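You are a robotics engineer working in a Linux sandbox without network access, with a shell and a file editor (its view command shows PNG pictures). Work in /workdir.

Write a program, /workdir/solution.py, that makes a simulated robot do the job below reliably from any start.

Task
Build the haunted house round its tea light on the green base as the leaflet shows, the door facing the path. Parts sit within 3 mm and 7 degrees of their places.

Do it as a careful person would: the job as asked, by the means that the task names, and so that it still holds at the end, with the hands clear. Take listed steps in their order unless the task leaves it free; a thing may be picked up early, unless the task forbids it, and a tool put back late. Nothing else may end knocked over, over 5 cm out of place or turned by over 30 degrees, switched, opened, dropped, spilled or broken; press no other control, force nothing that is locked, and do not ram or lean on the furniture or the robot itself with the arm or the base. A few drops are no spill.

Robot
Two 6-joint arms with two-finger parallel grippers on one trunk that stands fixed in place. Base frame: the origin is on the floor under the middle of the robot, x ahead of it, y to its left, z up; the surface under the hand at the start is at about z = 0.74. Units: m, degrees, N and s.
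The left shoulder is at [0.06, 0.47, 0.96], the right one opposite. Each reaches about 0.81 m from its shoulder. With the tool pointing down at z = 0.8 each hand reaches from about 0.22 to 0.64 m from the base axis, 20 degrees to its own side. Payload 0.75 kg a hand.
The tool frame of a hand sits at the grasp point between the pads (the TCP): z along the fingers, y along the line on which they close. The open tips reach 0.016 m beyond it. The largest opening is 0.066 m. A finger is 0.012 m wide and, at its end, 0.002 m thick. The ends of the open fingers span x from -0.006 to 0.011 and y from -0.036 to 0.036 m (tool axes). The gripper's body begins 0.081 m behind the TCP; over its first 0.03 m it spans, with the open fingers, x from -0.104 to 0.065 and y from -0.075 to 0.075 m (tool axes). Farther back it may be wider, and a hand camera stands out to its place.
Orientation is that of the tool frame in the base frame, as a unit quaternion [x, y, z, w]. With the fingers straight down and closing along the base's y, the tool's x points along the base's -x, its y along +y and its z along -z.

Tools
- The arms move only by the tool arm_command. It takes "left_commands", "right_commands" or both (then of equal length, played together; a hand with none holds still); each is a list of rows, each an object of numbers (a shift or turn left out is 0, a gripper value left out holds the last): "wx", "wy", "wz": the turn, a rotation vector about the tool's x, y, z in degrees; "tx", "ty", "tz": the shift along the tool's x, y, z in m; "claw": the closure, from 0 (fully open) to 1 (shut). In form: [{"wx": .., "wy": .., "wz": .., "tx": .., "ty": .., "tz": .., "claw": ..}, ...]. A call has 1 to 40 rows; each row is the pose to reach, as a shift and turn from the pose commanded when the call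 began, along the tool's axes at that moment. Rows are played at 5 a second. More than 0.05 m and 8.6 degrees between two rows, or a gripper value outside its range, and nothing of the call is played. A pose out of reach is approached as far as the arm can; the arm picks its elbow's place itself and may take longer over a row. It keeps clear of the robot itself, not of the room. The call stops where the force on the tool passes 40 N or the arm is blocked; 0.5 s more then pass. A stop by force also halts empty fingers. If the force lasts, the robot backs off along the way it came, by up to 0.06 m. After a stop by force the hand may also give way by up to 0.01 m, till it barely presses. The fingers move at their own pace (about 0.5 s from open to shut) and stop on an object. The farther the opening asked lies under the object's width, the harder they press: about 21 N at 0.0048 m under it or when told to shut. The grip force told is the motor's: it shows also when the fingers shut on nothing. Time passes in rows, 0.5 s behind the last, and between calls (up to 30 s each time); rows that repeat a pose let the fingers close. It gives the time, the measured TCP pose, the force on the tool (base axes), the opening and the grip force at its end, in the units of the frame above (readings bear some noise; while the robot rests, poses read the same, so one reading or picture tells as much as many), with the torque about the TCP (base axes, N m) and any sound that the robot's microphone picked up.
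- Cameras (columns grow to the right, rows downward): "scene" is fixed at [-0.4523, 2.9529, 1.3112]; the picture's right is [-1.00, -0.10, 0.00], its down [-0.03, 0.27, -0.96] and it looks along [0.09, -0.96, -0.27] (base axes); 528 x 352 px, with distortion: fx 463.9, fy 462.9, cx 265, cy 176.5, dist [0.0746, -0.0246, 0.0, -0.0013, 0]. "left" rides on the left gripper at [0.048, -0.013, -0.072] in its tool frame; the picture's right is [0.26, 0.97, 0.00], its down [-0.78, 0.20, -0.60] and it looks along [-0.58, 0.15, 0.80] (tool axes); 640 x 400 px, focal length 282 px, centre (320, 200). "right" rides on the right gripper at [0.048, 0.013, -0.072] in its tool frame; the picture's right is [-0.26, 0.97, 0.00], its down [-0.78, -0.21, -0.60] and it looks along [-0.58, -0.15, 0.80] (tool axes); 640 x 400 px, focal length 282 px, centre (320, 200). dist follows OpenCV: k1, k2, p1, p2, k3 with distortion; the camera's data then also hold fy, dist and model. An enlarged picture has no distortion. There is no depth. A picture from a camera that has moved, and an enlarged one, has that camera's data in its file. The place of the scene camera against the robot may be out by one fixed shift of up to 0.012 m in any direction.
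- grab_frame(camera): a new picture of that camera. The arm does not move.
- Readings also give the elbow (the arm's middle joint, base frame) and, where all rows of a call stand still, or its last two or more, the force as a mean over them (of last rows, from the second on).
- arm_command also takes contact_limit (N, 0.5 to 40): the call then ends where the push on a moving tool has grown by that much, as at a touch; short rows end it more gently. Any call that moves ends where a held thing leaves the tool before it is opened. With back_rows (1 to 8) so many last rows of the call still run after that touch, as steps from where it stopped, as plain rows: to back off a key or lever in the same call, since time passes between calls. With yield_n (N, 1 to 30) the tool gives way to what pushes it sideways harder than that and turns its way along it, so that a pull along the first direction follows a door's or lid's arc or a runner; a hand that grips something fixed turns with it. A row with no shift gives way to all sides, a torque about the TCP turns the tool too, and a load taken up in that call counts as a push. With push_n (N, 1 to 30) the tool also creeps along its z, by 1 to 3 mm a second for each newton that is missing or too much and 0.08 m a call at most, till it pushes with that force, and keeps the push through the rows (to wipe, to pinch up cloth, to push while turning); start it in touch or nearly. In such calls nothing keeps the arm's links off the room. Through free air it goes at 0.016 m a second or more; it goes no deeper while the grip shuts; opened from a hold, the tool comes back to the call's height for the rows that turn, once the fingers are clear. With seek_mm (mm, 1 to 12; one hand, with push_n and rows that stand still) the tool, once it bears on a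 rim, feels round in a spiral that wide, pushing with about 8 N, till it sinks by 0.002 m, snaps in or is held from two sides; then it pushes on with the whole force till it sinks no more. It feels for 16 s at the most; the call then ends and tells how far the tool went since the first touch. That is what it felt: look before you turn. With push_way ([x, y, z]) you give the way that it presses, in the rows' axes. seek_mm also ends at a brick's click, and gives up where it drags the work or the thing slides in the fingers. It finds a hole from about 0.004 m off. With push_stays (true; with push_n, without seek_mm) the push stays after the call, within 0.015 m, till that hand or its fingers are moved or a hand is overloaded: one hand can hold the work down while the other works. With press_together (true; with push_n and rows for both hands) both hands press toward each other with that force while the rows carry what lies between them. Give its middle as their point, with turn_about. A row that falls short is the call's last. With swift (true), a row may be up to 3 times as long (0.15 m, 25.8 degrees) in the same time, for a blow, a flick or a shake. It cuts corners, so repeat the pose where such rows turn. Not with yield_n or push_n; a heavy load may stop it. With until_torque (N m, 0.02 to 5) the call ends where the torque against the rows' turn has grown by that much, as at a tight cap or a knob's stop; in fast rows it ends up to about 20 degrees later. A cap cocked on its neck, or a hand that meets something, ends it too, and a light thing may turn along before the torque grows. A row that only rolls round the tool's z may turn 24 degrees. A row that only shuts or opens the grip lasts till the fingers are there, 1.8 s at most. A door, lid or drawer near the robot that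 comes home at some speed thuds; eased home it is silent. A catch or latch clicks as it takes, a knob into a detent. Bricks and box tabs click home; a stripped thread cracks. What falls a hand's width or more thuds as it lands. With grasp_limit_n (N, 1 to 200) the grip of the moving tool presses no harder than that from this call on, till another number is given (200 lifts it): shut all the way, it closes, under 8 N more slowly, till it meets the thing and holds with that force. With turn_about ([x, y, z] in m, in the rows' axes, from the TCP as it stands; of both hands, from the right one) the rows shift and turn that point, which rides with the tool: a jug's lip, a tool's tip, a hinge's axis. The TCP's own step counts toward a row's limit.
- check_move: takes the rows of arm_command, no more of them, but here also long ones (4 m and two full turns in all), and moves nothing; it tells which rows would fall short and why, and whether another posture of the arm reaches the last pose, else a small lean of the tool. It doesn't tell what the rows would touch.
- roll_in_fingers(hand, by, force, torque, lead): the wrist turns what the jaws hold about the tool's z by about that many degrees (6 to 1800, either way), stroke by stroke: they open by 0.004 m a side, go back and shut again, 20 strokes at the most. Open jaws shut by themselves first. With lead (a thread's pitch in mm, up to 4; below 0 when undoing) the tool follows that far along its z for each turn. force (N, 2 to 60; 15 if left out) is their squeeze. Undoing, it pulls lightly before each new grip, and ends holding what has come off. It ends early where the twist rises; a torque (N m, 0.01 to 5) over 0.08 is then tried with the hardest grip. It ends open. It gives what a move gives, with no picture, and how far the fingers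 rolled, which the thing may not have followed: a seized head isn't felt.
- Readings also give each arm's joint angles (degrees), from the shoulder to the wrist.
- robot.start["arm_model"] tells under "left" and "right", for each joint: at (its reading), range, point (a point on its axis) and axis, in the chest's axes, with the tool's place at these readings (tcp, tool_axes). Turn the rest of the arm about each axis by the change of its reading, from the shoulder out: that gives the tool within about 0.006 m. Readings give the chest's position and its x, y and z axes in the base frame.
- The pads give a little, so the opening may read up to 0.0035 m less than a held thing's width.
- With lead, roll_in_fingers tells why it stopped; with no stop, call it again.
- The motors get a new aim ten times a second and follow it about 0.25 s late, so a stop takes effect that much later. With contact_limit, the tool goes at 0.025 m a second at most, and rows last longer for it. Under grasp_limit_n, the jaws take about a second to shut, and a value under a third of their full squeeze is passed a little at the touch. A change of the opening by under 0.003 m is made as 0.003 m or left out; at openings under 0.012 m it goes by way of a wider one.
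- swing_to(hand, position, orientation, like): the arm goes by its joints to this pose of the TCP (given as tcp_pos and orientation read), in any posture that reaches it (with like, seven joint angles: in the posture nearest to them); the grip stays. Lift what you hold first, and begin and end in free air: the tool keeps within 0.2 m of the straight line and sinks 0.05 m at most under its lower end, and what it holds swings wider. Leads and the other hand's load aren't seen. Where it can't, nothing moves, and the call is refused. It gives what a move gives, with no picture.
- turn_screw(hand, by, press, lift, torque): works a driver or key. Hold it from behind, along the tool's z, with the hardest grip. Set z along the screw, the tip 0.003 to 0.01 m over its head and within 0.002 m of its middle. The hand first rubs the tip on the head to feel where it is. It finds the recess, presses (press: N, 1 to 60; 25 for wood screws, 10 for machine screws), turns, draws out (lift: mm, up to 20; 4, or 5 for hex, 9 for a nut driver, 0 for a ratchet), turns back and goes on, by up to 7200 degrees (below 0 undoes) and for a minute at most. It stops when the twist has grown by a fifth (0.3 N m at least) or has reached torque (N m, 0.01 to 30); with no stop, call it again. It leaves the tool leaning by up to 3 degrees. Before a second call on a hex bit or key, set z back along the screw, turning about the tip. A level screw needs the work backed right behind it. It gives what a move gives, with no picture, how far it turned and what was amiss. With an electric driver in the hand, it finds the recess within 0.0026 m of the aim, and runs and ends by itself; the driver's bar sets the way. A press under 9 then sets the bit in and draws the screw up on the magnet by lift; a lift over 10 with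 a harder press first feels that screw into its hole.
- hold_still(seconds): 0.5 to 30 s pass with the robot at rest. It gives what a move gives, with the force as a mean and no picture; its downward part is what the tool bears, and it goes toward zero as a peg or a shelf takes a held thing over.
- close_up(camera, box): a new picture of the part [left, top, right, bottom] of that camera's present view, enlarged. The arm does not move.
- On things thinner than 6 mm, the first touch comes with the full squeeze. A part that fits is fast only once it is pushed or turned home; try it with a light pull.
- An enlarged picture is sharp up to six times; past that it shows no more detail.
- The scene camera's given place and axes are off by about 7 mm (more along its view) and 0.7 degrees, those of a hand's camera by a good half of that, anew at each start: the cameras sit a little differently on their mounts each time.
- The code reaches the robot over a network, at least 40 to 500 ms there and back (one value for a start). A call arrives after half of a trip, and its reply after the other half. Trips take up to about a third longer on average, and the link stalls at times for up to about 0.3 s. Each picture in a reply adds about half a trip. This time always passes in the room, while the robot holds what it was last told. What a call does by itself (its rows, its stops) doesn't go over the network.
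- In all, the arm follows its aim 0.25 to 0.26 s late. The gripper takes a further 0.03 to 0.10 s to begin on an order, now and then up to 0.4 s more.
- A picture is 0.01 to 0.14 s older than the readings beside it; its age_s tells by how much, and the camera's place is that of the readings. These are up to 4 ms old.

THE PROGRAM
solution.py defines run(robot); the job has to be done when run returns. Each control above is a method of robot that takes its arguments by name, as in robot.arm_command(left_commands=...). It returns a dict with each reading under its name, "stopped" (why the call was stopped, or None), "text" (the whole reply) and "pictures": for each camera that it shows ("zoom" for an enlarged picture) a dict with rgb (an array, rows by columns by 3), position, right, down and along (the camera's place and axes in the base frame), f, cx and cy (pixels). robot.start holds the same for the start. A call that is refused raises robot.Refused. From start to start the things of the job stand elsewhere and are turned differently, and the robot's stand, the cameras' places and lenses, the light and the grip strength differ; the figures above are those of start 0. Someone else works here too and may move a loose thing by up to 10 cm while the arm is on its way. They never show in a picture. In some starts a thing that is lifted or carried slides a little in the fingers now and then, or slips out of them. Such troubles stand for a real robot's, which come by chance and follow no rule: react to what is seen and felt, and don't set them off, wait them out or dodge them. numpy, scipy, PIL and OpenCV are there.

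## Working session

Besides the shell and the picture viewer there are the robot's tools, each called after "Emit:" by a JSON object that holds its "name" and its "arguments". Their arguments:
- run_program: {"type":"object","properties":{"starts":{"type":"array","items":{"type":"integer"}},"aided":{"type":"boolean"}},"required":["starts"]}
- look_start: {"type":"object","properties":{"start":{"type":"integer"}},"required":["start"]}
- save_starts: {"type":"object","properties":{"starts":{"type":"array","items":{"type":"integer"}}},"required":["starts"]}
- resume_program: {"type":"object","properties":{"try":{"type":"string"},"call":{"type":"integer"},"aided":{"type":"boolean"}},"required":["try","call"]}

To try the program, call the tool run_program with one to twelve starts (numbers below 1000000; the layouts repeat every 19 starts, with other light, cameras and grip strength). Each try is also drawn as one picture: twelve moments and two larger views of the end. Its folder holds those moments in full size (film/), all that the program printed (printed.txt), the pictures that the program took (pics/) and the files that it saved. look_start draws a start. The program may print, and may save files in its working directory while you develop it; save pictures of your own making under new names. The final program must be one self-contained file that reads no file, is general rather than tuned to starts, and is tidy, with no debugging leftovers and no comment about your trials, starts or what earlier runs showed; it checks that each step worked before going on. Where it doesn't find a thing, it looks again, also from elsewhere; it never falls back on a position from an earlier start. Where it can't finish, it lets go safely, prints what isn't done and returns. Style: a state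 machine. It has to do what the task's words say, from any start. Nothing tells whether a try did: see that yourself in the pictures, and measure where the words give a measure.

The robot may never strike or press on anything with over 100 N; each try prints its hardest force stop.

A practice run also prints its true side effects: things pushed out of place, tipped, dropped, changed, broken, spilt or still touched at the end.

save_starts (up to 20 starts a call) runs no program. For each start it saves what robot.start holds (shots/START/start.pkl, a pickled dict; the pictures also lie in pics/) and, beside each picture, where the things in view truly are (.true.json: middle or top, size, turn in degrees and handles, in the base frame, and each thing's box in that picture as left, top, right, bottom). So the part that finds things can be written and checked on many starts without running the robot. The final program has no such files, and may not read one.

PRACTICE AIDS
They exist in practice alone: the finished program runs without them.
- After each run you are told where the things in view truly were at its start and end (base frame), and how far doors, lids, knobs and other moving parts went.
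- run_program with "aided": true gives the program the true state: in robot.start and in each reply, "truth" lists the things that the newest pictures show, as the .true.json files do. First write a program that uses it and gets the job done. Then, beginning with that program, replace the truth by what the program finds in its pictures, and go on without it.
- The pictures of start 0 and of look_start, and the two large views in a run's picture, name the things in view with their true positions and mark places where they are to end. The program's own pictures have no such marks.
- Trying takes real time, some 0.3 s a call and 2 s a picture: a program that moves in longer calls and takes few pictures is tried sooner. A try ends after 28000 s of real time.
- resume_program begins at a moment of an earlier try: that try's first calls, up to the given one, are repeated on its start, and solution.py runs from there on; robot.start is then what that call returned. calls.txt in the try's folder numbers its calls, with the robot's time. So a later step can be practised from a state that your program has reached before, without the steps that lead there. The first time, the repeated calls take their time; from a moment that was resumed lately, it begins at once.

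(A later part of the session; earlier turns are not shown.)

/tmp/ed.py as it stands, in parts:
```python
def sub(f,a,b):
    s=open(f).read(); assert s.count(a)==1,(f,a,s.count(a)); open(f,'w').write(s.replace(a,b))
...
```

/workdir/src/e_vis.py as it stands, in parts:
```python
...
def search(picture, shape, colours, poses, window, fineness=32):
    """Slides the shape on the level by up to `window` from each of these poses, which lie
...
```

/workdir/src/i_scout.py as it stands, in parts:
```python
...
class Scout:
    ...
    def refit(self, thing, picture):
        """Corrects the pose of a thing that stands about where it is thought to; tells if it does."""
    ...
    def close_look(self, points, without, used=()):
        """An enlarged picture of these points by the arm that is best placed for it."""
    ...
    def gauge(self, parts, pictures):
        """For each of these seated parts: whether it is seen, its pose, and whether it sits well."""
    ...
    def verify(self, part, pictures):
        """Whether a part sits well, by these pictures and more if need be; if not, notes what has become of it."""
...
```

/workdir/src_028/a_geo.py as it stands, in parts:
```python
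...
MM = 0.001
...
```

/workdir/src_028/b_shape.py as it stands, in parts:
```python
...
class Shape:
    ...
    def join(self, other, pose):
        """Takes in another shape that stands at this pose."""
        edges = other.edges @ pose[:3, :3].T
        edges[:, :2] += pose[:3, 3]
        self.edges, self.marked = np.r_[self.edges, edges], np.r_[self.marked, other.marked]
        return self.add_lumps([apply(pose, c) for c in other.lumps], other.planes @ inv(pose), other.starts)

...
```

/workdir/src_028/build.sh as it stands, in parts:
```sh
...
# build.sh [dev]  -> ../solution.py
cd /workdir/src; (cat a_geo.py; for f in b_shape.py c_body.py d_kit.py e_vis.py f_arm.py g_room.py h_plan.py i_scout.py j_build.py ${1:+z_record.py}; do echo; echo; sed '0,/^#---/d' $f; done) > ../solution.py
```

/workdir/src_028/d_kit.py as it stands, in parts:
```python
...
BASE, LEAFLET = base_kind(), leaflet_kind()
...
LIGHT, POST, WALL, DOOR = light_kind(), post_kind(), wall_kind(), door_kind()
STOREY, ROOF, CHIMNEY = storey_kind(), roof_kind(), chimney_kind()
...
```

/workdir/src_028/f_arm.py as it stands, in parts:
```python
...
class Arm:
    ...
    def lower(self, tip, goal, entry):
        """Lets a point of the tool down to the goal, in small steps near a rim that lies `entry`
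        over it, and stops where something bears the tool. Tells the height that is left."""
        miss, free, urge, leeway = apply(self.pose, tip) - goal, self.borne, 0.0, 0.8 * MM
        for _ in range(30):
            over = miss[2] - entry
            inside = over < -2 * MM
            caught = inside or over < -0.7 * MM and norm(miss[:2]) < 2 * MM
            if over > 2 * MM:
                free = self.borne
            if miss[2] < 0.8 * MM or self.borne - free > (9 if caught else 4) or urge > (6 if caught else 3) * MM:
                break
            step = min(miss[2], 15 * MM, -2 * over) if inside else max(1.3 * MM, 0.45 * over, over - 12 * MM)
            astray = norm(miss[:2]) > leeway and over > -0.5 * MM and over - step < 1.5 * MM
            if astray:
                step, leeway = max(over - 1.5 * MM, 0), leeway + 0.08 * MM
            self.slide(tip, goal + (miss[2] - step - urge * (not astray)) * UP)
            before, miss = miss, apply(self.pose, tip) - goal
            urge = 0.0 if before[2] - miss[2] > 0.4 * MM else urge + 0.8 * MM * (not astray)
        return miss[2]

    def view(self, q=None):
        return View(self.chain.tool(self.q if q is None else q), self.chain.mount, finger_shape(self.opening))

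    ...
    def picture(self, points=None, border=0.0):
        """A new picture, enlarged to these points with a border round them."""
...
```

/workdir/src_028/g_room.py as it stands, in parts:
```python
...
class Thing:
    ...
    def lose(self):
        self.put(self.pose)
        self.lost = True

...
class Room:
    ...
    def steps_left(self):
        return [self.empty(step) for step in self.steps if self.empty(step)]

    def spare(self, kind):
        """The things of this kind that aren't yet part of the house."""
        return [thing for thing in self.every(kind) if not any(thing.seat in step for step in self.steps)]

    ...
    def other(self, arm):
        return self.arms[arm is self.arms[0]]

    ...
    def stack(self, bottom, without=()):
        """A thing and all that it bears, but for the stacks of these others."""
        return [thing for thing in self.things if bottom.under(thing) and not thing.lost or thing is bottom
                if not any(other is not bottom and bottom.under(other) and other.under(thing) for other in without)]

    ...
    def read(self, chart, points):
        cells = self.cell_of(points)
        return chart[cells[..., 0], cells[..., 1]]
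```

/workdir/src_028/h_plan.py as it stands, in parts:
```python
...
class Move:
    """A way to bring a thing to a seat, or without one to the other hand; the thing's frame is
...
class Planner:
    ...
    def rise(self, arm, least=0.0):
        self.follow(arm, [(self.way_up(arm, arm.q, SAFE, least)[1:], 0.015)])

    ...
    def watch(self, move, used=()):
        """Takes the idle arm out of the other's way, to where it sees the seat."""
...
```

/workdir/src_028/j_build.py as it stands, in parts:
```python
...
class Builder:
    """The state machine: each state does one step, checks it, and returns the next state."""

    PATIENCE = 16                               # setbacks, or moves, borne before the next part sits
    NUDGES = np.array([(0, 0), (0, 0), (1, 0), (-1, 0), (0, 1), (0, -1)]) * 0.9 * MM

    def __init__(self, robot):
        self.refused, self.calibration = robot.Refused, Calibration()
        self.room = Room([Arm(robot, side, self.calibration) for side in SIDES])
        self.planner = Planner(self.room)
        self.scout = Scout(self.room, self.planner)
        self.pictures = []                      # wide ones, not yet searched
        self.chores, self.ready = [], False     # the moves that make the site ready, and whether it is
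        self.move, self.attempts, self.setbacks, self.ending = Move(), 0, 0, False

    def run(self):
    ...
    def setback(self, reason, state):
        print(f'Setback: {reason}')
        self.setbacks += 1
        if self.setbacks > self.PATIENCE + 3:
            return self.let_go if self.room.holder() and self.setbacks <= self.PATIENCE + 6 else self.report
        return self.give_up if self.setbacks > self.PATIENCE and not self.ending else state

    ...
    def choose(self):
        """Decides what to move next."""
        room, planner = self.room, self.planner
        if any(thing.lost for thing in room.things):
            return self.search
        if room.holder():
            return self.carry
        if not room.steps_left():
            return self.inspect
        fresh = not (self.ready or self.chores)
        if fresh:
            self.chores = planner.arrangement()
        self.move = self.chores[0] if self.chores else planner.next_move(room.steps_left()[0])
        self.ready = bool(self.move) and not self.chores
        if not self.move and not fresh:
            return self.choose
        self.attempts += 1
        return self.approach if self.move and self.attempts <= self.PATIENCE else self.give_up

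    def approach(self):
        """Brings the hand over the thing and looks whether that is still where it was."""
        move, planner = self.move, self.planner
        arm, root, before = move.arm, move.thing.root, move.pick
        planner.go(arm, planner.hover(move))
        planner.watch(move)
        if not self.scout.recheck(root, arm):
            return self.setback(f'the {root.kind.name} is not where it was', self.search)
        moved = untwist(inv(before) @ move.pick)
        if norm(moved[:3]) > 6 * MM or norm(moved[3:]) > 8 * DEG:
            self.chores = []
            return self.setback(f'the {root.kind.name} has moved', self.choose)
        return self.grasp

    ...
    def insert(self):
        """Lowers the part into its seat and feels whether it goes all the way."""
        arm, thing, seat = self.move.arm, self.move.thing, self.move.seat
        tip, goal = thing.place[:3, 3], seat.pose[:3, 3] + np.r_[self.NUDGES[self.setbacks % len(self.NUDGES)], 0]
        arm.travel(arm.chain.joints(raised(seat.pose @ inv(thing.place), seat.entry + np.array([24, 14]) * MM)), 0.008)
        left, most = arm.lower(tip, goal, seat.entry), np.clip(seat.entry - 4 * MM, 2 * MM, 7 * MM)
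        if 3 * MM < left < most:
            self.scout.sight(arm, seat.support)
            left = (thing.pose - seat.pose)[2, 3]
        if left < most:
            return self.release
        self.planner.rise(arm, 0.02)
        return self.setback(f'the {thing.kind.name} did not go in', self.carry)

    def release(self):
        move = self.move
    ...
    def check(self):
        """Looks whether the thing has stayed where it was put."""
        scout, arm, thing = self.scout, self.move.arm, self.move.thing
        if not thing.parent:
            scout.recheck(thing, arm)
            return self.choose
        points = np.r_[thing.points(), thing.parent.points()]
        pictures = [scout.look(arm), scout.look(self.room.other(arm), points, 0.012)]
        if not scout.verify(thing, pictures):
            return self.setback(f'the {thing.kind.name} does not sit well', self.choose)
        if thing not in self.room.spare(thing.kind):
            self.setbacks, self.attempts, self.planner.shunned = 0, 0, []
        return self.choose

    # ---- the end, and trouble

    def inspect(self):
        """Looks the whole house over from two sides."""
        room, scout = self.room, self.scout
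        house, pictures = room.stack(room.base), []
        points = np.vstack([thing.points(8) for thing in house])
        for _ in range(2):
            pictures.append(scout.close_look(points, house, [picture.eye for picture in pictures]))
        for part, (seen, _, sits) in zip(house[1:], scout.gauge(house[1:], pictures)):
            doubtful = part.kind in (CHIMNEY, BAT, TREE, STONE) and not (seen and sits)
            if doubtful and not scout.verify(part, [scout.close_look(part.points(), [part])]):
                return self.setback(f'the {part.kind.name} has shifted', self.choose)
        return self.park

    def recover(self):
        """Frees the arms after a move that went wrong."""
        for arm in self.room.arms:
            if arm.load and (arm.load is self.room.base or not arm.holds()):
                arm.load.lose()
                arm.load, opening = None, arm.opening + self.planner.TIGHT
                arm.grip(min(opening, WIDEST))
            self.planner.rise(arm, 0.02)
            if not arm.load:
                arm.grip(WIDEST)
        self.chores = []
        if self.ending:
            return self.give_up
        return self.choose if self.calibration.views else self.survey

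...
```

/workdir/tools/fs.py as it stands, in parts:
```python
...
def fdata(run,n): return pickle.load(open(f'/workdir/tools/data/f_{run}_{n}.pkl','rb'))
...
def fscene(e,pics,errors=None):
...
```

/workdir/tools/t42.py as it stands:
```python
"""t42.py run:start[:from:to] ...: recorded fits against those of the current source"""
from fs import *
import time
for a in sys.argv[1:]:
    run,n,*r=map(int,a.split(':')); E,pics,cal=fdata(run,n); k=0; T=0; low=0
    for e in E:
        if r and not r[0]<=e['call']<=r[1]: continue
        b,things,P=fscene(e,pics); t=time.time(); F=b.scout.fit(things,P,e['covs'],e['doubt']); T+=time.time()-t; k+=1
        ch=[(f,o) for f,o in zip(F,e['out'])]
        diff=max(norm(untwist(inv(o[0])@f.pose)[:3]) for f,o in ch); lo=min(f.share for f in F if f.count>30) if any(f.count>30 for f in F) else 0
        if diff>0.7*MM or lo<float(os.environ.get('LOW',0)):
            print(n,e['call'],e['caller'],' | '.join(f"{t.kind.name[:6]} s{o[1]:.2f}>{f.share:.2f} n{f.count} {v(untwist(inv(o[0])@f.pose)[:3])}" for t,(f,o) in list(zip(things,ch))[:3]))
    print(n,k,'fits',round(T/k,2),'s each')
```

```bash
cd /workdir/tools; export OMP_NUM_THREADS=1; ls data/f_*; cat > t44.py <<'EOF'
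"""final inspection per part with the current source"""
from fs import *
import time
for a in sys.argv[1:]:
    run,n=map(int,a.split(':')); E,pics,cal=fdata(run,n)
    for e in [e for e in E if len(e['which'])>8][:1]:
        b,things,P=fscene(e,pics); house=b.room.stack(b.room.base); t=time.time()
        keep=[]; plain=b.scout.fit
        def ft(*a): keep.append((a[0],plain(*a))); return keep[-1][1]
        b.scout.fit=ft; r=b.scout.gauge(house[1:],P); F=dict(zip(*keep[-1]))
        print(n,e['call'],round(time.time()-t,1),'s',' '.join(f"{p.kind.name[:4]}:{F[p].share:.2f}/{F[p].count}{'' if x[2] else '!'}" for p,x in zip(house[1:],r)))
EOF
python t44.py 28:117 28:118 28:119
cat > t45.py <<'EOF'
"""force over the free reading while parts go in"""
from rp import *
import glob,re
EOF
sed -n 1,44p rp.py; cat replay.py
```

```text
data/f_28_114.pkl
data/f_28_117.pkl
data/f_28_123.pkl
117 872 2.1 s uppe:0.95/287 roof:0.92/430 tea :0.00/0 chim:0.96/145 chim:0.94/153 door:0.83/31 wind:0.00/0 wind:0.00/0 wind:0.67/17 post:0.41/30! post:0.53/13 post:0.64/21! post:0.83/38 tree:0.89/173 bat:0.88/307 grav:0.97/121
"""offline helpers: recorded runs, overlays"""
import sys,pickle,glob,json,os,cv2,re
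sys.path.insert(0,'/workdir/src')
import numpy as np
from PIL import Image
np.set_printoptions(precision=2,suppress=True,linewidth=200)
def rundir(n): return glob.glob(f'/workdir/runs/{n:03d}_*')[0] if isinstance(n,int) else n
def runs(k): return sorted(glob.glob(f'/workdir/runs/{k:03d}_*'),key=lambda d:int(d.split('start')[1]))
def load(d):
    L=pickle.load(open(d+'/log.pkl','rb'))
    F=sorted([f for f in glob.glob(d+'/pics/*.png') if not os.path.basename(f).startswith('000_')],key=lambda f:int(os.path.basename(f).split('_')[0]))
    for i,(name,kw,r) in enumerate(L):
        if isinstance(r,dict):
            for k,p in r['pictures'].items(): p['file']=f'{d}/pics/000_{k}.png' if i==0 else F.pop(0) if F else None
    return L
def withrgb(r):
    r=dict(r); r['pictures']={k:dict(p,rgb=np.array(Image.open(p['file']).convert('RGB'))) for k,p in r['pictures'].items()}; return r
class End(BaseException): pass
class Replay:
    class Refused(Exception): pass
    def __init__(s,d,until=10**9): s.L=load(d); s.start=withrgb(s.L[0][2]); s.i=0; s.until=until
    def __getattr__(s,name):
        def call(**kw):
            s.i+=1
            if s.i>=len(s.L) or s.i>s.until: raise End('end')
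            n,k,r=s.L[s.i]
            if n!=name: raise End(f'diverged at {s.i}: {n} vs {name}')
            if isinstance(r,str): raise s.Refused(r)
            return withrgb(r)
        return call
def pictures(d,M,cal=None):
    """all pictures of a run as M.Picture"""
    R=Replay(d); cal=cal or M.Calibration(); arms={s:M.Arm(R,s,cal) for s in M.SIDES}; out=[]
    for i,(n,kw,r) in enumerate(R.L):
        if not i or isinstance(r,str): continue
        if n in('grab_frame','close_up'):
            a=arms[kw['camera']]; a.opening=a.width
            class One:
                def grab_frame(s,camera): return {'pictures':{camera:list(withrgb(r)['pictures'].values())[0]}}
            a.robot=One(); p=a.picture(); p.call=i; p.zoom=n=='close_up'; out.append(p)
        else:
            for s,a in arms.items():
                if s+'_tcp_pos' in r: a.note(r)
    return out
"""replay(d, until) with the run's own solution.py; returns the module"""
from rp import *
import importlib.util
def module(d):
    spec=importlib.util.spec_from_file_location('sol',d+'/solution.py'); S=importlib.util.module_from_spec(spec); sys.modules['sol']=S; spec.loader.exec_module(S); return S
def replay(S,d,until=10**9):
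    R=Replay(d,until); init=S.Builder.__init__
    def keep(s,r): init(s,r); S.B=s
    S.Builder.__init__=keep
    try: S.run(R)
    except End as e: print('replay',e,R.i)
    return S.BTraceback (most recent call last):
  File "/workdir/tools/t44.py", line 5, in <module>
    run,n=map(int,a.split(':')); E,pics,cal=fdata(run,n)
                                            ~~~~~^^^^^^^
  File "/workdir/tools/fs.py", line 5, in fdata
    def fdata(run,n): return pickle.load(open(f'/workdir/tools/data/f_{run}_{n}.pkl','rb'))
                                         ~~~~^^^^^^^^^^^^^^^^^^^^^^^^^^^^^^^^^^^^^^^^^^^^^
FileNotFoundError: [Errno 2] No such file or directory: '/workdir/tools/data/f_28_118.pkl'
```

```bash
cd /workdir/runs; ps aux | grep fits.py | head -3; cat /tmp/fits_118.log; grep -n "lower" 028_start115/trace.txt | sed -n 4,12p | cut -c1-260; cat ../src/z_record.py | sed -n 30,104p
```

```text
agent    11256  0.0  0.0   7696  3216 ?        S    13:52   0:00 timeout 1500 python fits.py 28 119
agent    11267  0.0  0.0   4320  2648 ?        S    13:52   0:00 grep fits.py
Setback: stopped in row 7 (left hand): the held thing left the tool; the commanded pose is now the measured one
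Setback: stopped in row 1 (left hand): the force on the tool passed its limit at 40 N (the readings are from after the stop); the commanded pose is now the measured one
Setback: the chimney was not gripped well
Setback: the base is not where it was
The house is built.
129: 184    lower e10 left 8.5 n9 [-0.5 -0.9 3.7]0.1 [0.5 -0.1 0.6]1.2 [0.8 0.2 0.3]1.4 [0.6 0.3 -0.4]1.0 [0.3 -0.1 -0.9]0.4 [0.4 -0.1 -1.2]1.6 [0.7 0.4 -1.3]3.9 [0.9 0.3 -1.5]4.7 [1.3 1.6 -1.5]6.5
136: 199    lower e10 left 0.1 n9 [-1.0 -1.8 5.8]1.7 [-0.8 -1.4 0.9]1.4 [0.4 0.3 1.4]0.5 [0.5 0.7 1.1]0.3 [0.7 0.7 -0.8]1.1 [-0.2 -0.2 -1.2]0.6 [0.2 0.1 -1.0]1.1 [0.8 1.1 -4.5]0.6 [1.7 1.9 -9.9]3.2
155: 233    lower e10 left 0.3 n13 [1.2 1.4 8.0]1.4 [0.6 0.4 2.8]-0.2 [0.8 0.7 2.7]1.8 [0.2 -0.5 1.7]0.4 [0.1 -0.7 1.7]1.5 [0.3 -0.3 0.6]0.5 [0.8 0.6 -0.1]0.8 [0.9 0.7 -0.3]-0.7 [-0.2 -0.4 -0.7]-0.5 [-0.4 -0.7 -1.1]1.3 [0.2 -0.5 -2.0]0.2 [0.3 0.4 -3.9]1.4 [0.9
174: 269    lower e66 left 0.6 n15 [-1.2 0.3 7.0]-0.1 [-1.3 0.5 2.4]0.0 [0.6 -1.1 2.5]1.0 [0.2 -0.7 2.3]0.1 [0.5 -0.7 2.1]1.1 [0.2 0.1 0.5]1.2 [0.4 -0.0 0.3]1.4 [0.2 0.3 -0.8]1.3 [0.3 0.2 -1.1]0.8 [-0.1 0.3 -3.4]-0.4 [1.0 -0.4 -11.4]1.0 [1.0 -0.1 -25.5]1.3 [0.
210: 313    lower e66 left 1.8 n17 [-0.2 -1.8 7.2]1.4 [1.7 -0.5 4.1]2.1 [0.2 -0.7 2.6]2.0 [-0.5 -0.1 1.0]-1.0 [0.3 -1.4 0.6]2.0 [-0.3 -0.4 0.3]-0.5 [-0.5 0.2 -0.1]0.5 [0.1 -0.8 -1.9]-1.3 [0.5 -1.0 -1.7]1.8 [0.2 -0.8 -3.6]1.8 [1.3 -2.0 -9.0]2.1 [-0.7 1.5 -25.3]
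229: 349    lower e66 left -0.0 n15 [0.1 -0.5 7.6]0.9 [-0.5 -0.0 3.5]-0.3 [0.1 -0.6 2.3]-0.5 [1.4 -1.0 1.2]-0.4 [0.3 0.1 1.1]0.0 [0.0 0.4 1.1]0.5 [1.2 -1.1 1.3]0.3 [0.4 0.1 1.1]-0.9 [0.8 -0.4 -0.7]1.0 [-0.1 0.6 -2.6]0.8 [-0.2 -0.3 -7.5]0.9 [-0.9 0.8 -21.5]0.9 
252: 384    lower e66 left 0.7 n11 [0.2 0.1 9.3]0.7 [-0.3 0.9 4.6]0.5 [0.8 -0.5 3.4]1.6 [-1.0 0.0 0.1]0.1 [-0.3 -0.2 -0.3]1.5 [-0.2 0.4 -2.3]0.4 [0.1 -0.0 -6.8]0.6 [1.7 -1.9 -20.4]1.7 [-0.2 0.4 -34.9]1.8 [-0.2 0.5 -50.1]0.3 [0.1 0.5 -65.3]1.2
271: 415    lower e6 left 0.8 n9 [0.2 -0.9 8.9]1.1 [0.1 -0.5 4.8]1.0 [-0.4 -0.1 2.4]1.1 [-0.4 0.1 1.9]0.5 [-0.3 -0.2 1.2]0.3 [-0.3 -0.1 -0.1]0.8 [0.4 0.7 -1.1]-0.1 [0.3 0.8 -2.3]2.0 [0.6 0.4 -5.2]1.5
290: 444    lower e6 left 0.8 n7 [-0.1 -0.3 7.4]1.7 [-0.5 0.4 3.6]-0.7 [-0.6 0.6 1.4]0.2 [-0.0 -0.4 1.6]0.8 [0.0 -0.1 -0.9]-0.3 [-0.2 0.1 -2.6]-0.9 [0.4 -0.3 -5.2]0.9
        return out
    setattr(cls, name, wrapped)
def _state(name):
    def before(self):
        m = self.move
        t = next((r['time_s'] for _, _, r in _REC.log[::-1] if isinstance(r, dict) and 'time_s' in r), 0)
        _note(f'== {name} t={t:.0f} cpu={_time.process_time():.0f}' + (f' {m.thing.kind.name} {m.arm.side} cost {m.cost:.2f} tilt {lean_of((m.seat.pose @ m.grip if m.seat else m.pick) @ frame(DOWN)) / DEG:.0f} w {m.width * 1000:.0f}+{(m.opening - m.width) * 1000:.0f} at {_v(m.thing.pose[:3, 3])} {yaw_of(m.thing.pose) / DEG:.0f} to {_v(m.seat.pose[:3, 3]) if m.seat else "hand"}' if name in ('approach', 'offer') else '') + (f' width {m.arm.width * 1000:.1f}' if name in ('carry', 'drag', 'aim') else ''))
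    _wrap(Builder, name, before=before)
for _n in 'survey find_base calibrate search choose approach grasp drag carry offer take_over aim insert release check inspect recover give_up let_go park report'.split(): _state(_n)
def _f(fit): 
    d = untwist(inv(fit.expected) @ fit.pose)
    return f's{fit.share:.2f} n{fit.count} d{_v(d[:3])}{_v(d[3:], 1 / DEG)}'
_FIT = Scout.fit
_wrap(Builder, 'setback', before=lambda s, r, st: _note(f'SETBACK {r}'))
_wrap(Scout, 'fit', lambda s, out, m, things, *a: [_note(f'   fit {t.kind.name}: {_f(f)}') for t, f in zip(things, out)])
_wrap(Scout, 'refit', lambda s, out, m, t, p: _note(f'   refit {t.kind.name} {out} {_v(t.pose[:3, 3])} {yaw_of(t.pose) / DEG:.1f} lean {lean_of(t.pose) / DEG:.1f}'))
_wrap(Scout, 'study', lambda s, out, m, c, p: _note(f'   study {p.side} {out}'))
_wrap(Scout, 'slid', lambda s, out, m, *a: _note(f'   slid {_f(out)}'))
_wrap(Scout, 'gauge', lambda s, out, m, parts, p: _note('   gauge ' + ' '.join(f'{int(a)}{int(c)}' for a, b, c in out)))
_wrap(Scout, 'candidates', lambda s, out, m, t, p: _note(f'   cand {t.kind.name} ' + ' | '.join(f'{_v(f.pose[:3, 3], n=0)} l{lean_of(f.pose) / DEG:.0f} s{f.share:.2f} w{f.worth:.1f} t{f.tint(s.room.whole(t)[1]):.2f}' for f in out[:3])))
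_wrap(Scout, 'confirm', lambda s, out, m, t, p: _note(f'   confirm {t.kind.name} {not t.lost} ' + ('' if t.lost else f'{_v(t.pose[:3, 3])} {yaw_of(t.pose) / DEG:.0f} l{lean_of(t.pose) / DEG:.0f}')))
_wrap(Scout, 'match', lambda s, out, m, p, t, at, rests, w, *a: w == 0.03 and _note(f'      match l{lean_of(out.pose) / DEG:.0f} s{out.share:.2f} n{out.count} w{out.worth:.1f} t{out.tint(s.room.whole(t)[1]):.2f}'))
_STEPS = []
_wrap(Arm, 'slide', lambda s, out, m, tip, goal: _STEPS.append((apply(s.pose, tip), s.borne)))
_wrap(Arm, 'home_in', lambda s, out, m, tip, goal, w: _note(f'   homed {_v(apply(s.pose, tip) - goal, n=2)} in {len(_STEPS)}'), lambda *a: _STEPS.clear())
_wrap(Arm, 'lower', lambda s, out, m, tip, goal, e: _note(f'   lower e{e * 1000:.0f} left {out * 1000:.1f} n{len(_STEPS)} ' + ' '.join(f'{_v(p - goal - e * UP)}{f:.1f}' for p, f in _STEPS)), lambda *a: _STEPS.clear())
_wrap(Planner, 'way', lambda s, out, m, arm, g: not out and _note(f'   no way {arm.side} {_v(arm.q, 1 / DEG, 0)} {_v(g, 1 / DEG, 0)}'))
_wrap(Scout, 'try_seats', lambda s, out, m, t: _note(f'   try_seats {t.kind.name} {not t.lost}'))
_wrap(Planner, 'low_route', lambda s, out, m, *a: not out and _note('   no low route'))
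_tumble = tumble
def tumble(pictures, shape, colours, near):
    fits = _tumble(pictures, shape, colours, near); f = max(fits, key=lambda f: f.worth)
    _note(f'      tumble {_v(f.pose[:3, 3])} l{lean_of(f.pose) / DEG:.0f} s{f.share:.2f} n{f.count} w{f.worth:.1f} t{f.tint(colours):.2f}'); return fits
def _truth(arm):
    b = _B[0]; m = b.move; thing, support = m.thing, m.seat.support
    if not _AIDED or not support or thing.kind in (LIGHT, STOREY, ROOF): return
    things = [thing, support]; points = np.vstack([each.points() for each in things])
    pictures = [b.scout.look(arm), b.scout.look(b.room.other(arm), points, 0.012)]; r = _REC.log[-1][2]
    pad = adjoint(inv(thing.place) @ shift(PAD))
    fits = _FIT(b.scout, things, pictures, [pad @ spread((3, 1, 3), (2, 5, 2)) @ pad.T, level_spread(support.pose, 3, 2, 0.7, 0.4)], 2 * MM)
    seat = fits[1].pose @ m.seat.spot
    _note(f'   probe{_STAGE[0]} belief {_v((thing.pose - m.seat.pose)[:3, 3])} seen {_v((fits[0].pose - seat)[:3, 3])} part {_v((fits[0].pose - thing.pose)[:3, 3])} seat {_v((seat - m.seat.pose)[:3, 3])} rot {_v(untwist(inv(seat) @ fits[0].pose)[3:], 1 / DEG)} s{fits[0].share:.2f} {fits[1].share:.2f}')
    _TR.append(dict(call=len(_REC.log) - 1, truth=r.get('truth'), kind=thing.kind.name, pose=thing.pose, seat=m.seat.pose, base=b.room.base.pose, support=support.pose, seen=[f.pose for f in fits], spot=m.seat.spot, tool=arm.pose, side=arm.side, borne=arm.borne, stage=_STAGE[0], eye=pictures[1].eye))
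_TR, _B, _STAGE, _AIDED = [], [], [0], False
_wrap(Builder, '__init__', lambda s, *a: _B.append(s))
def _st(k, arm): _STAGE[0] = k; _truth(arm)
_wrap(Arm, 'lower', lambda s, out, m, *a: _st(2, s), lambda s, *a: _st(1, s))
_DROPS = 0
def _inject(robot):
    rng = np.random.default_rng(int(abs(robot.start['left_tcp_pos'][0] * 1e4 + robot.start['pictures']['left']['rgb'].mean() * 1e3)))
    kinds = [POST, WALL, DOOR, CHIMNEY, BAT, TREE, STONE]
    due = [kinds[k] for k in rng.permutation(len(kinds))[:_DROPS]]; play = Arm.play
    def dropping(self, aims, opening=None):
        if self.load and self.load.kind in due and len(aims) >= 9 and norm((aims[-1] - aims[0])[:2, 3]) > 0.06:
            due.remove(self.load.kind); k = int(rng.integers(1, min(len(aims), 37) - 2)); part = aims[:k + 3]
            values = (untwist(inv(self.aim) @ part) / np.r_[1, 1, 1, DEG, DEG, DEG]).round(7).tolist()
            rows = [dict(zip(('tx', 'ty', 'tz', 'wx', 'wy', 'wz'), v)) for v in values]
            for row in rows[k:]: row['claw'] = float(np.clip(1 - (self.opening + 0.008) / WIDEST, 0, 1))
            self.note(self.robot.arm_command(**{self.side + '_commands': rows})); self.aim = part[-1]
            at = self.chain.tool(self.plain.joints(part[k])) @ self.load.place
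            _note(f'DROPPED {self.load.kind.name} row {k}/{len(aims)} at {_v(at[:3, 3])}'); print('test drop', self.load.kind.name, _v(at[:3, 3], n=0))
            opening = self.opening; self.note(self.robot.arm_command(**{self.side + '_commands': [{'claw': 1.0}]})); self.swing(self.q)
            raise Trouble('dropped')
        return play(self, aims, opening)
    Arm.play = dropping
def run(robot):
    global _REC, _AIDED
    _AIDED = 'truth' in robot.start
    if _DROPS: _inject(robot)
    _REC = rec = _Recorder(robot)
    try: _run(rec)
    except Exception: print(_tb.format_exc()[-900:]); _note(_tb.format_exc())
    finally:
        if type(robot).__name__ != 'Replay':
            _pickle.dump(rec.log, open('log.pkl', 'wb')); _pickle.dump(_TR, open('truth.pkl', 'wb')); open('trace.txt', 'w').write('\n'.join(_T) + '\n')
```

```bash
cd /workdir/runs; cat > /tmp/f.py <<'EOF'
import glob,re,numpy as np
rows=[]
for d in sorted(glob.glob('02[678]_*')):
    try: T=open(d+'/trace.txt').read().split('\n')
    except: continue
    kind=None
    for i,l in enumerate(T):
        m=re.search(r'== approach t=\d+ cpu=\d+ (\w+)',l)
        if m: kind=m.group(1)
        m=re.search(r'lower e(\d+) left (\S+) n',l)
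        if m:
            e=int(m.group(1)); S=[(float(a),float(b),float(c),float(f)) for a,b,c,f in re.findall(r'\[(\S+) (\S+) (\S+)\](\S+)',l)]
            S=np.array(S)
            if not len(S): continue
            pre=S[S[:,2]>2]; free=pre[-1,3] if len(pre) else 0
            mid=S[(S[:,2]<-0.7)&(S[:,2]>-e+3)]
            nxt=next((x for x in T[i+1:] if 'SETBACK' in x or '== approach' in x or '== inspect' in x),'')
            rows.append((d,kind,e,float(m.group(2)),(mid[:,3]-free).max() if len(mid) else 0,'SETBACK' in nxt and nxt.split('SETBACK')[1],l.split()[0], mid[(mid[:,3]).argmax(),2] if len(mid) else 0))
import collections
for k in sorted(set(r[1] for r in rows)):
    ok=np.array([r[4] for r in rows if r[1]==k and not r[5]]); bad=[r for r in rows if r[1]==k and r[5]]
    print(k,len(ok),np.percentile(ok,[50,90,97,100]).round(1),'over5:',(ok>5).sum(),'bad',len(bad))
for r in rows:
    if r[1] in('window','door') and (r[4]>4.5 or r[5]): print(r[0],r[6],r[1],'e',r[2],'left',r[3],'F',round(r[4],1),'at',r[7],r[5])
EOF
python /tmp/f.py
```

```text
bat 29 [0.3 1.7 1.9 2.1] over5: 0 bad 21
chimney 63 [0.2 1.7 2.2 2.5] over5: 0 bad 6
door 30 [1.2 2.6 4.4 9.3] over5: 1 bad 1
gravestone 27 [0.9 6.5 7.8 8.9] over5: 5 bad 11
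post 134 [0.5 3.2 5.  8.8] over5: 4 bad 55
roof 32 [0.  1.2 2.2 2.7] over5: 0 bad 0
tea 41 [0.  0.  0.2 2.6] over5: 0 bad 0
tree 28 [0.6 3.6 5.6 9.7] over5: 1 bad 2
upper 31 [ 0.   1.7  5.6 25. ] over5: 1 bad 3
window 93 [ 1.3  2.5  3.2 10. ] over5: 2 bad 8
026_start72 362 window e 66 left 0.7 F -0.3 at -25.5  the window wall does not sit well
026_start74 451 door e 66 left 60.3 F 8.6 at -5.7  the door wall did not go in
027_start100 387 door e 66 left 3.9 F 9.3 at -62.1 False
027_start111 263 window e 66 left 4.7 F 9.6 at -61.3 False
028_start112 290 window e 66 left 0.6 F 0.4 at -38.8  the window wall does not sit well
028_start117 280 window e 66 left 1.6 F 8.8 at -3.2  the window wall does not sit well
028_start117 327 window e 66 left 4.1 F 14.0 at -61.9  the window wall does not sit well
028_start117 372 window e 66 left 3.2 F 10.0 at -62.8 False
028_start117 406 window e 66 left 10.6 F 16.0 at -55.4  the window wall did not go in
028_start117 425 window e 66 left 0.2 F 8.0 at -52.2  the window wall does not sit well
028_start117 479 window e 66 left 0.7 F 8.9 at -62.8  the window wall does not sit well
028_start117 521 window e 66 left 1.7 F 7.7 at -61.1  the window wall does not sit well
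```

```bash
cd /workdir/src; grep -n "def watch" -A22 h_plan.py; grep -n "def lookout" -A32 h_plan.py; grep -n "^STEPS" -A16 d_kit.py
```

```text
502:    def watch(self, move, used=()):
503-        """Takes the idle arm out of the other's way, to where it sees the seat."""
504-        arm, idle = move.arm, self.room.other(move.arm)
505-        if not move.seat:
506-            return self.go(idle, aside(idle))
507-        ends = arm.chain.joints(raised(np.array([move.pick, move.seat.pose @ move.grip]), np.array([[0.1], [0.02]])))
508-        worker = np.r_[np.linspace(*ends[0], 6), ends[1]]
509-        points = Thing(move.thing.kind, raised(move.seat.pose, move.seat.entry)).points(24)
510-        points[::2] += 0.03 * UP
511-        _, posture = self.lookout(idle, points, (0.3, 0.38, 0.46), [move.thing], worker, used)
512-        return self.go(idle, aside(idle) if posture is None else posture)
513-
514-    def hover(self, move):
515-        """The posture over a pick from which the hand's own camera sees the thing best."""
516-        arm, points = move.arm, move.thing.points()
517-        starts = arm.chain.joints(move.pick @ shift(np.outer([0, -0.025, -0.05], UP)))
518-        postures = [self.way_up(arm, q, least=0.02)[-1] for k, q in enumerate(starts) if k == 0 or ease(q) > 0]
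519-        return max(postures, key=lambda q: round(arm.view(q).sees(points).mean(), 1))
520-
521-
522-def overviews(arm):
523-    """Postures high over the table's near edge from which an arm sees its half of the table."""
524-    eyes = np.array([(0.16, 0.4, 0.42), (0.32, 0.5, 0.42), (0.42, 0.42, 0.39), (0.26, 0.2, 0.36), (0.18, 0.12, 0.42)])
473:    def lookout(self, arm, points, distances, without=(), worker=None, used=()):
474-        """How well these points can be seen at best, and the posture for it. It shuns the eye
475-        points `used` and the other arm's postures `worker`, the last of which may block the view
476-        and is best not seen edge-on, as by that hand's own camera."""
477-        room, other, middle = self.room, self.room.other(arm), points.mean(0)
478-        postures = np.r_[[arm.q], arm.chain.lookouts(middle, distances, (25, 38, 52, 68))]
479-        effort = 0.1 * np.abs(postures - arm.q).max(1) + 0.1 * (np.arange(len(postures)) > 0)
480-        tried = np.unique(np.r_[np.argsort(effort)[:80], self.chance.permutation(len(postures))[:240]])
481-        clear = room.clearance(arm, postures[tried]) > np.where(tried > 0, SAFE + 0.01, SAFE - 0.01)
482-        blocker = other.shape, other.pose
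483-        if worker is not None:
484-            theirs, their_radii = other.chain.body(worker, hand_balls(WIDEST)[:20])
485-            mine, my_radii = arm.chain.body(postures[tried], hand_balls(WIDEST)[[0, 5, 10, 12, 15, 16, 17, 20, 21]])
486-            apart = cdist(mine.reshape(-1, 3), theirs.reshape(-1, 3)) - np.tile(their_radii, len(worker))
487-            clear &= (apart.min(1).reshape(len(tried), -1) - my_radii).min(1) > 0.11
488-            blocker = other.shape_at(worker[-1]), other.chain.tool(worker[-1])
489-        best = -np.inf, None
490-        for k in sorted(tried[clear], key=lambda k: effort[k]):
491-            view = arm.view(postures[k])
492-            bonus = -effort[k] - 2 * max(norm(view.eye - middle) - distances[1], 0)
493-            bonus -= sum(max(1 - norm(view.eye - eye) / 0.18, 0) for eye in used)
494-            if worker is not None:
495-                bonus -= 0.7 * max(0.5 - abs(unit(view.eye - middle) @ blocker[1][:3, 1]), 0)
496-            if 1 + bonus > best[0]:
497-                view = view.among(room.solids(without))
498-                view.blockers.append(blocker)
499-                best = max(best, (view.sees(points).mean() + bonus, postures[k]), key=lambda pair: pair[0])
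500-        return best
501-
502-    def watch(self, move, used=()):
503-        """Takes the idle arm out of the other's way, to where it sees the seat."""
504-        arm, idle = move.arm, self.room.other(move.arm)
505-        if not move.seat:
220:STEPS = [[(LIGHT, BASE, spot(0, 20, 14))],
221-         [(POST, BASE, spot(x, y, 4)) for x, y in grid((-36, 36), (-16, 56))],
222-         [(WALL, BASE, spot(x, y, 14, a)) for x, y, a in ((-36, 20, 90), (0, 56, 0), (36, 20, 90))],
223-         [(DOOR, BASE, spot(0, -16, 14))],
224-         [(STOREY, BASE, spot(0, 20, 74))],
225-         [(ROOF, STOREY, spot(0, 0, 50))],
226-         [(CHIMNEY, ROOF, spot(x, 0, 26)) for x in (-26, 26)],
227-         [(BAT, ROOF, spot(0, 0, 26))],
228-         [(TREE, BASE, spot(-66, -50, 4)), (STONE, BASE, spot(62, -50, 4))]]
```

```bash
cd /workdir/src; cat > /tmp/e1.py <<'EOF'
exec(open('/tmp/ed.py').read())
sub('f_arm.py','''            if miss[2] < 0.8 * MM or self.borne - free > (9 if caught else 4) or urge > (6 if caught else 3) * MM:
                break
''','''            bearable = 4 if not caught else 5.5 if miss[2] > 12 * MM else 9
            if miss[2] < 0.8 * MM or self.borne - free > bearable or urge > (6 if caught else 3) * MM:
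                break
''')
sub('j_build.py','''    NUDGES = np.array([(0, 0), (0, 0), (1, 0), (-1, 0), (0, 1), (0, -1)]) * 0.9 * MM
''','''    NUDGES = np.array([(0, 0), (0, 0), (0, 0), (1, 0), (-1, 0), (0, 1), (0, -1), (0, 0),
                       (1.4, 1.4), (-1.4, -1.4), (1.4, -1.4), (-1.4, 1.4)]) * 0.9 * MM
''')
sub('j_build.py','''        self.move, self.attempts, self.setbacks, self.ending = Move(), 0, 0, False
''','''        self.misleading = []                    # the eye points from which a part was aimed in vain
        self.move, self.attempts, self.setbacks = Move(), 0, 0
        self.unsure = self.ending = False       # whether the house is to be looked over; whether the work ends
''')
sub('j_build.py','''        self.setbacks += 1
        if self.setbacks > self.PATIENCE + 3:''','''        self.setbacks, self.unsure = self.setbacks + 1, True
        if self.setbacks > self.PATIENCE + 3:''')
sub('j_build.py','''        if not room.steps_left():
            return self.inspect
''','''        if self.unsure or not room.steps_left():
            return self.inspect
''')
sub('j_build.py','''        planner.watch(move)
        return self.aim
''','''        planner.watch(move, self.misleading[-2:])
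        return self.aim
''')
sub('j_build.py','''        self.planner.rise(arm, 0.02)
        return self.setback(f'the {thing.kind.name} did not go in', self.carry)
''','''        self.planner.rise(arm, 0.02)
        self.misleading.append(self.room.other(arm).view().eye)
        return self.setback(f'the {thing.kind.name} did not go in', self.carry)
''')
sub('j_build.py','''            self.setbacks, self.attempts, self.planner.shunned = 0, 0, []
        return self.choose
''','''            self.setbacks, self.attempts, self.misleading, self.planner.shunned = 0, 0, [], []
            self.unsure |= thing.kind is DOOR
        return self.choose
''')
s=open('j_build.py').read(); a=s.index('    def inspect(self):'); b=s.index('    def recover(self):')
s=s[:a]+'''    def inspect(self):
        """Looks from two sides whether the parts that can be seen still sit in the house."""
        room, scout = self.room, self.scout
        house, pictures = room.stack(room.base), []
        hidden = [BASE, LIGHT] + [POST, WALL, DOOR] * (not room.spare(STOREY))
        parts = [part for part in house if part.kind not in hidden]
        if parts:
            points = np.vstack([thing.points(8) for thing in house])
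            for _ in range(2):
                pictures.append(scout.close_look(points, house, [picture.eye for picture in pictures]))
            found = scout.gauge(parts, pictures)
            if not any(seen for seen, _, _ in found) and not scout.refit(room.base, pictures[0]):
                room.base.lose()
                return self.setback('the base is not where it was', self.search)
            for part, (seen, _, sits) in zip(parts, found):
                if not (seen and sits) and not scout.verify(part, [scout.close_look(part.points(), [part])]):
                    laden = len(room.stack(part)) > 1
                    return self.setback(f'the {part.kind.name} has shifted', self.give_up if laden else self.choose)
        self.unsure = False
        return self.choose if room.steps_left() else self.park

'''+s[b:]
open('j_build.py','w').write(s)
EOF
python /tmp/e1.py; cd ../tools; export OMP_NUM_THREADS=1; ls data/f_*; LOW=0.7 python t42.py 28:118 | tail -30;  python t44.py 28:118 28:119
```

```text
data/f_28_114.pkl
data/f_28_117.pkl
data/f_28_118.pkl
data/f_28_119.pkl
data/f_28_123.pkl
118 211 sight post s0.51>0.87 n220 [-1.6 0.5 -0.8] | base s0.92>0.92 n1015 [0.0 0.0 0.1]
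118 266 gauge base s0.60>0.93 n1401 [-0.1 0.0 -0.0] | post s0.81>0.85 n290 [3.0 -0.4 1.6]
118 268 gauge base s0.70>0.92 n1999 [-0.1 0.0 -0.0] | post s0.65>0.88 n436 [-0.9 0.0 -0.3]
118 303 refit base s0.54>0.95 n1174 [4.9 -0.1 0.2]
118 438 sight upper  s0.59>0.95 n500 [0.2 0.0 -0.9] | base s0.93>0.92 n629 [-0.9 0.6 2.2]
118 493 gauge upper  s0.74>0.90 n369 [-0.6 -0.0 1.1] | roof s0.55>0.95 n520 [0.4 -0.0 -0.6]
118 511 refit chimne s0.42>0.89 n95 [0.7 -0.3 1.7]
118 539 gauge roof s0.87>0.92 n534 [-0.2 -0.1 -0.2] | chimne s0.70>0.93 n146 [-1.8 0.0 -0.8]
118 555 sight chimne s0.54>0.91 n123 [0.1 3.9 0.2] | roof s0.88>0.89 n327 [0.1 -0.4 0.1]
118 555 sight chimne s0.66>0.91 n124 [0.1 0.4 -0.4] | roof s0.84>0.88 n326 [0.9 -1.0 0.0]
118 571 refit base s0.60>0.77 n98 [-7.2 1.2 0.2]
118 574 refit post h s0.68>0.85 n331 [0.1 -0.7 -0.1]
118 588 sight bat s0.82>0.83 n205 [-0.1 -0.0 -0.1] | roof s0.65>0.89 n318 [1.2 -0.1 0.1]
118 588 sight bat s0.82>0.83 n205 [-0.1 -0.0 -0.1] | roof s0.65>0.89 n318 [1.2 -0.1 0.1]
118 617 sight tree s0.72>0.73 n162 [-0.8 -0.2 0.7] | base s0.81>0.96 n949 [2.1 -3.0 2.4]
118 617 sight tree s0.71>0.72 n160 [-1.8 -0.2 0.9] | base s0.60>0.95 n948 [1.0 -3.6 1.4]
118 620 sight tree s0.67>0.73 n149 [0.8 0.0 -1.4] | base s0.76>0.94 n688 [2.2 -3.0 2.6]
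118 620 sight tree s0.75>0.73 n152 [0.1 -0.0 -0.2] | base s0.49>0.94 n688 [0.9 -3.3 1.1]
118 623 sight tree s0.65>0.60 n153 [-1.4 -0.6 2.0] | base s0.64>0.95 n628 [3.6 -0.9 0.3]
118 623 sight tree s0.68>0.76 n139 [-0.7 -0.2 0.7] | base s0.51>0.95 n627 [1.6 -3.0 1.0]
118 632 sight tree s0.69>0.75 n167 [-1.6 -0.1 2.1] | base s0.95>0.95 n654 [0.0 0.0 -0.1]
118 684 gauge base s0.96>0.96 n375 [-0.0 0.0 0.0] | upper  s0.93>0.93 n316 [-0.0 -0.0 -0.0] | roof s0.93>0.93 n379 [-0.0 0.0 -0.0]
118 103 fits 0.28 s each
118 684 2.6 s uppe:0.93/313 roof:0.93/379 tea :0.00/0 chim:0.88/161 chim:0.87/157 door:0.70/36 wind:0.00/0 wind:0.73/22! wind:0.77/18 post:0.83/32 post:0.85/50 post:0.89/78 post:0.75/44 tree:0.85/113! bat:0.87/282 grav:0.91/145
119 670 3.1 s uppe:0.96/306 roof:0.87/293 tea :0.00/0 chim:0.87/142 chim:0.83/96 door:0.79/43 wind:0.00/1 wind:0.91/72 wind:0.00/0 post:0.00/0 post:0.93/99 post:0.90/101 post:0.91/75 tree:0.82/207 bat:0.87/192 grav:0.92/107
```

```bash
cd /workdir/runs; n=$(grep -n "held thing left" 028_start118/trace.txt | head -1 | cut -d: -f1); sed -n "$((n-6)),$((n+42))p" 028_start118/trace.txt | cut -c1-200
```

```text
 409    fit upper storey: s0.92 n377 d[-0.6 0.3 1.5][-0.3 -0.3 0.1]
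 409    refit upper storey True [633.8 454.3 740.8] 108.4 lean 0.1
 409 == grasp t=683 cpu=116
 412    homed [-1.42 -0.42 -0.49] in 0
 414    homed [-0.49 -0.29 0.62] in 2
 415 == carry t=691 cpu=116 width 43.0
 416 STOPPED stopped in row 7 (left hand): the held thing left the tool; the commanded pose is now the measured one
 417 SETBACK stopped in row 7 (left hand): the held thing left the tool; the commanded pose is now the measured one
 417 == recover t=695 cpu=117
 422 == choose t=702 cpu=117
 422 == search t=702 cpu=117
 422    try_seats upper storey False
 424    cand upper storey [634 458 741] l0 s0.71 w3.0 t0.99 | [349 480 796] l180 s0.54 w-0.1 t0.42 | [494 348 811] l179 s0.44 w-1.9 t0.60
 425       match l0 s0.86 n355 w5.8 t1.00
 425       match l180 s0.38 n315 w-3.0 t0.47
 425       match l122 s0.37 n378 w-3.5 t0.28
 425       match l115 s0.41 n193 w-1.9 t0.52
 425    confirm upper storey True [633.8 458.6 740.8] 107 l0
 425 == choose t=702 cpu=120
 425 == approach t=702 cpu=120 upper storey left cost 0.04 tilt 20 w 44+11 at [633.8 458.6 740.8] 107 to [383.2 99.4 815.0]
 427    fit upper storey: s0.91 n380 d[-0.0 -0.1 -0.3][-0.1 0.0 -0.0]
 427    refit upper storey True [633.9 458.6 740.5] 107.0 lean 0.1
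 427 == grasp t=707 cpu=120
 430    homed [-0.46 0.80 -0.27] in 0
 433    homed [-0.14 0.06 0.06] in 3
 434 == carry t=716 cpu=120 width 43.0
 436 == aim t=726 cpu=121 width 43.0
 438    fit upper storey: s0.59 n495 d[-0.2 -0.1 -3.5][-0.1 0.6 0.2]
 438    fit base: s0.93 n632 d[1.5 -0.4 -1.2][-0.2 0.2 -0.2]
 438    slid s0.95 n500 d[-1.3 -0.1 -0.6][-0.1 -0.7 0.2]
 438    fit upper storey: s0.95 n500 d[0.0 -0.0 -0.0][-0.0 0.0 0.0]
 438    fit base: s0.92 n630 d[0.6 0.2 1.0][-0.1 0.2 -0.2]
 438 == insert t=726 cpu=122
 446    lower e6 left 0.3 n7 [-0.3 -0.2 7.9]1.6 [0.3 -0.2 4.1]0.8 [0.5 -0.3 2.0]1.1 [-0.2 0.5 0.1]-1.4 [-0.4 0.5 -1.4]-1.1 [-0.7 0.5 -2.2]-0.3 [-0.1 0.2 -5.7]0.7
 446 == release t=734 cpu=122
 449 == check t=738 cpu=122
 451    fit base: s0.92 n663 d[-0.1 -0.2 0.6][0.1 0.1 0.1]
 451    fit base: s0.92 n651 d[0.1 0.1 0.7][-0.1 0.3 -0.1]
 451    fit upper storey: s0.89 n578 d[0.6 0.5 0.1][-0.2 0.1 -0.2]
 451    gauge 11
 451 == choose t=738 cpu=122
 451 == approach t=738 cpu=122 roof left cost 0.04 tilt 20 w 20+11 at [324.6 447.3 740.4] 9 to [382.8 99.0 864.7]
 453    fit roof: s0.84 n362 d[0.1 -1.2 0.5][0.2 -0.1 -0.1]
 453    refit roof True [324.9 446.2 740.9] 9.0 lean 0.3
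 453 == grasp t=744 cpu=123
 457    homed [2.08 -0.46 1.56] in 0
 460    homed [0.34 0.04 0.22] in 3
 461 STOPPED stopped in row 1 (left hand): the force on the tool passed its limit at 40 N (the readings are from after the stop); the commanded pose is now the measured one
 462 SETBACK stopped in row 1 (left hand): the force on the tool passed its limit at 40 N (the readings are from after the stop); the commanded pose is now the measured one
```

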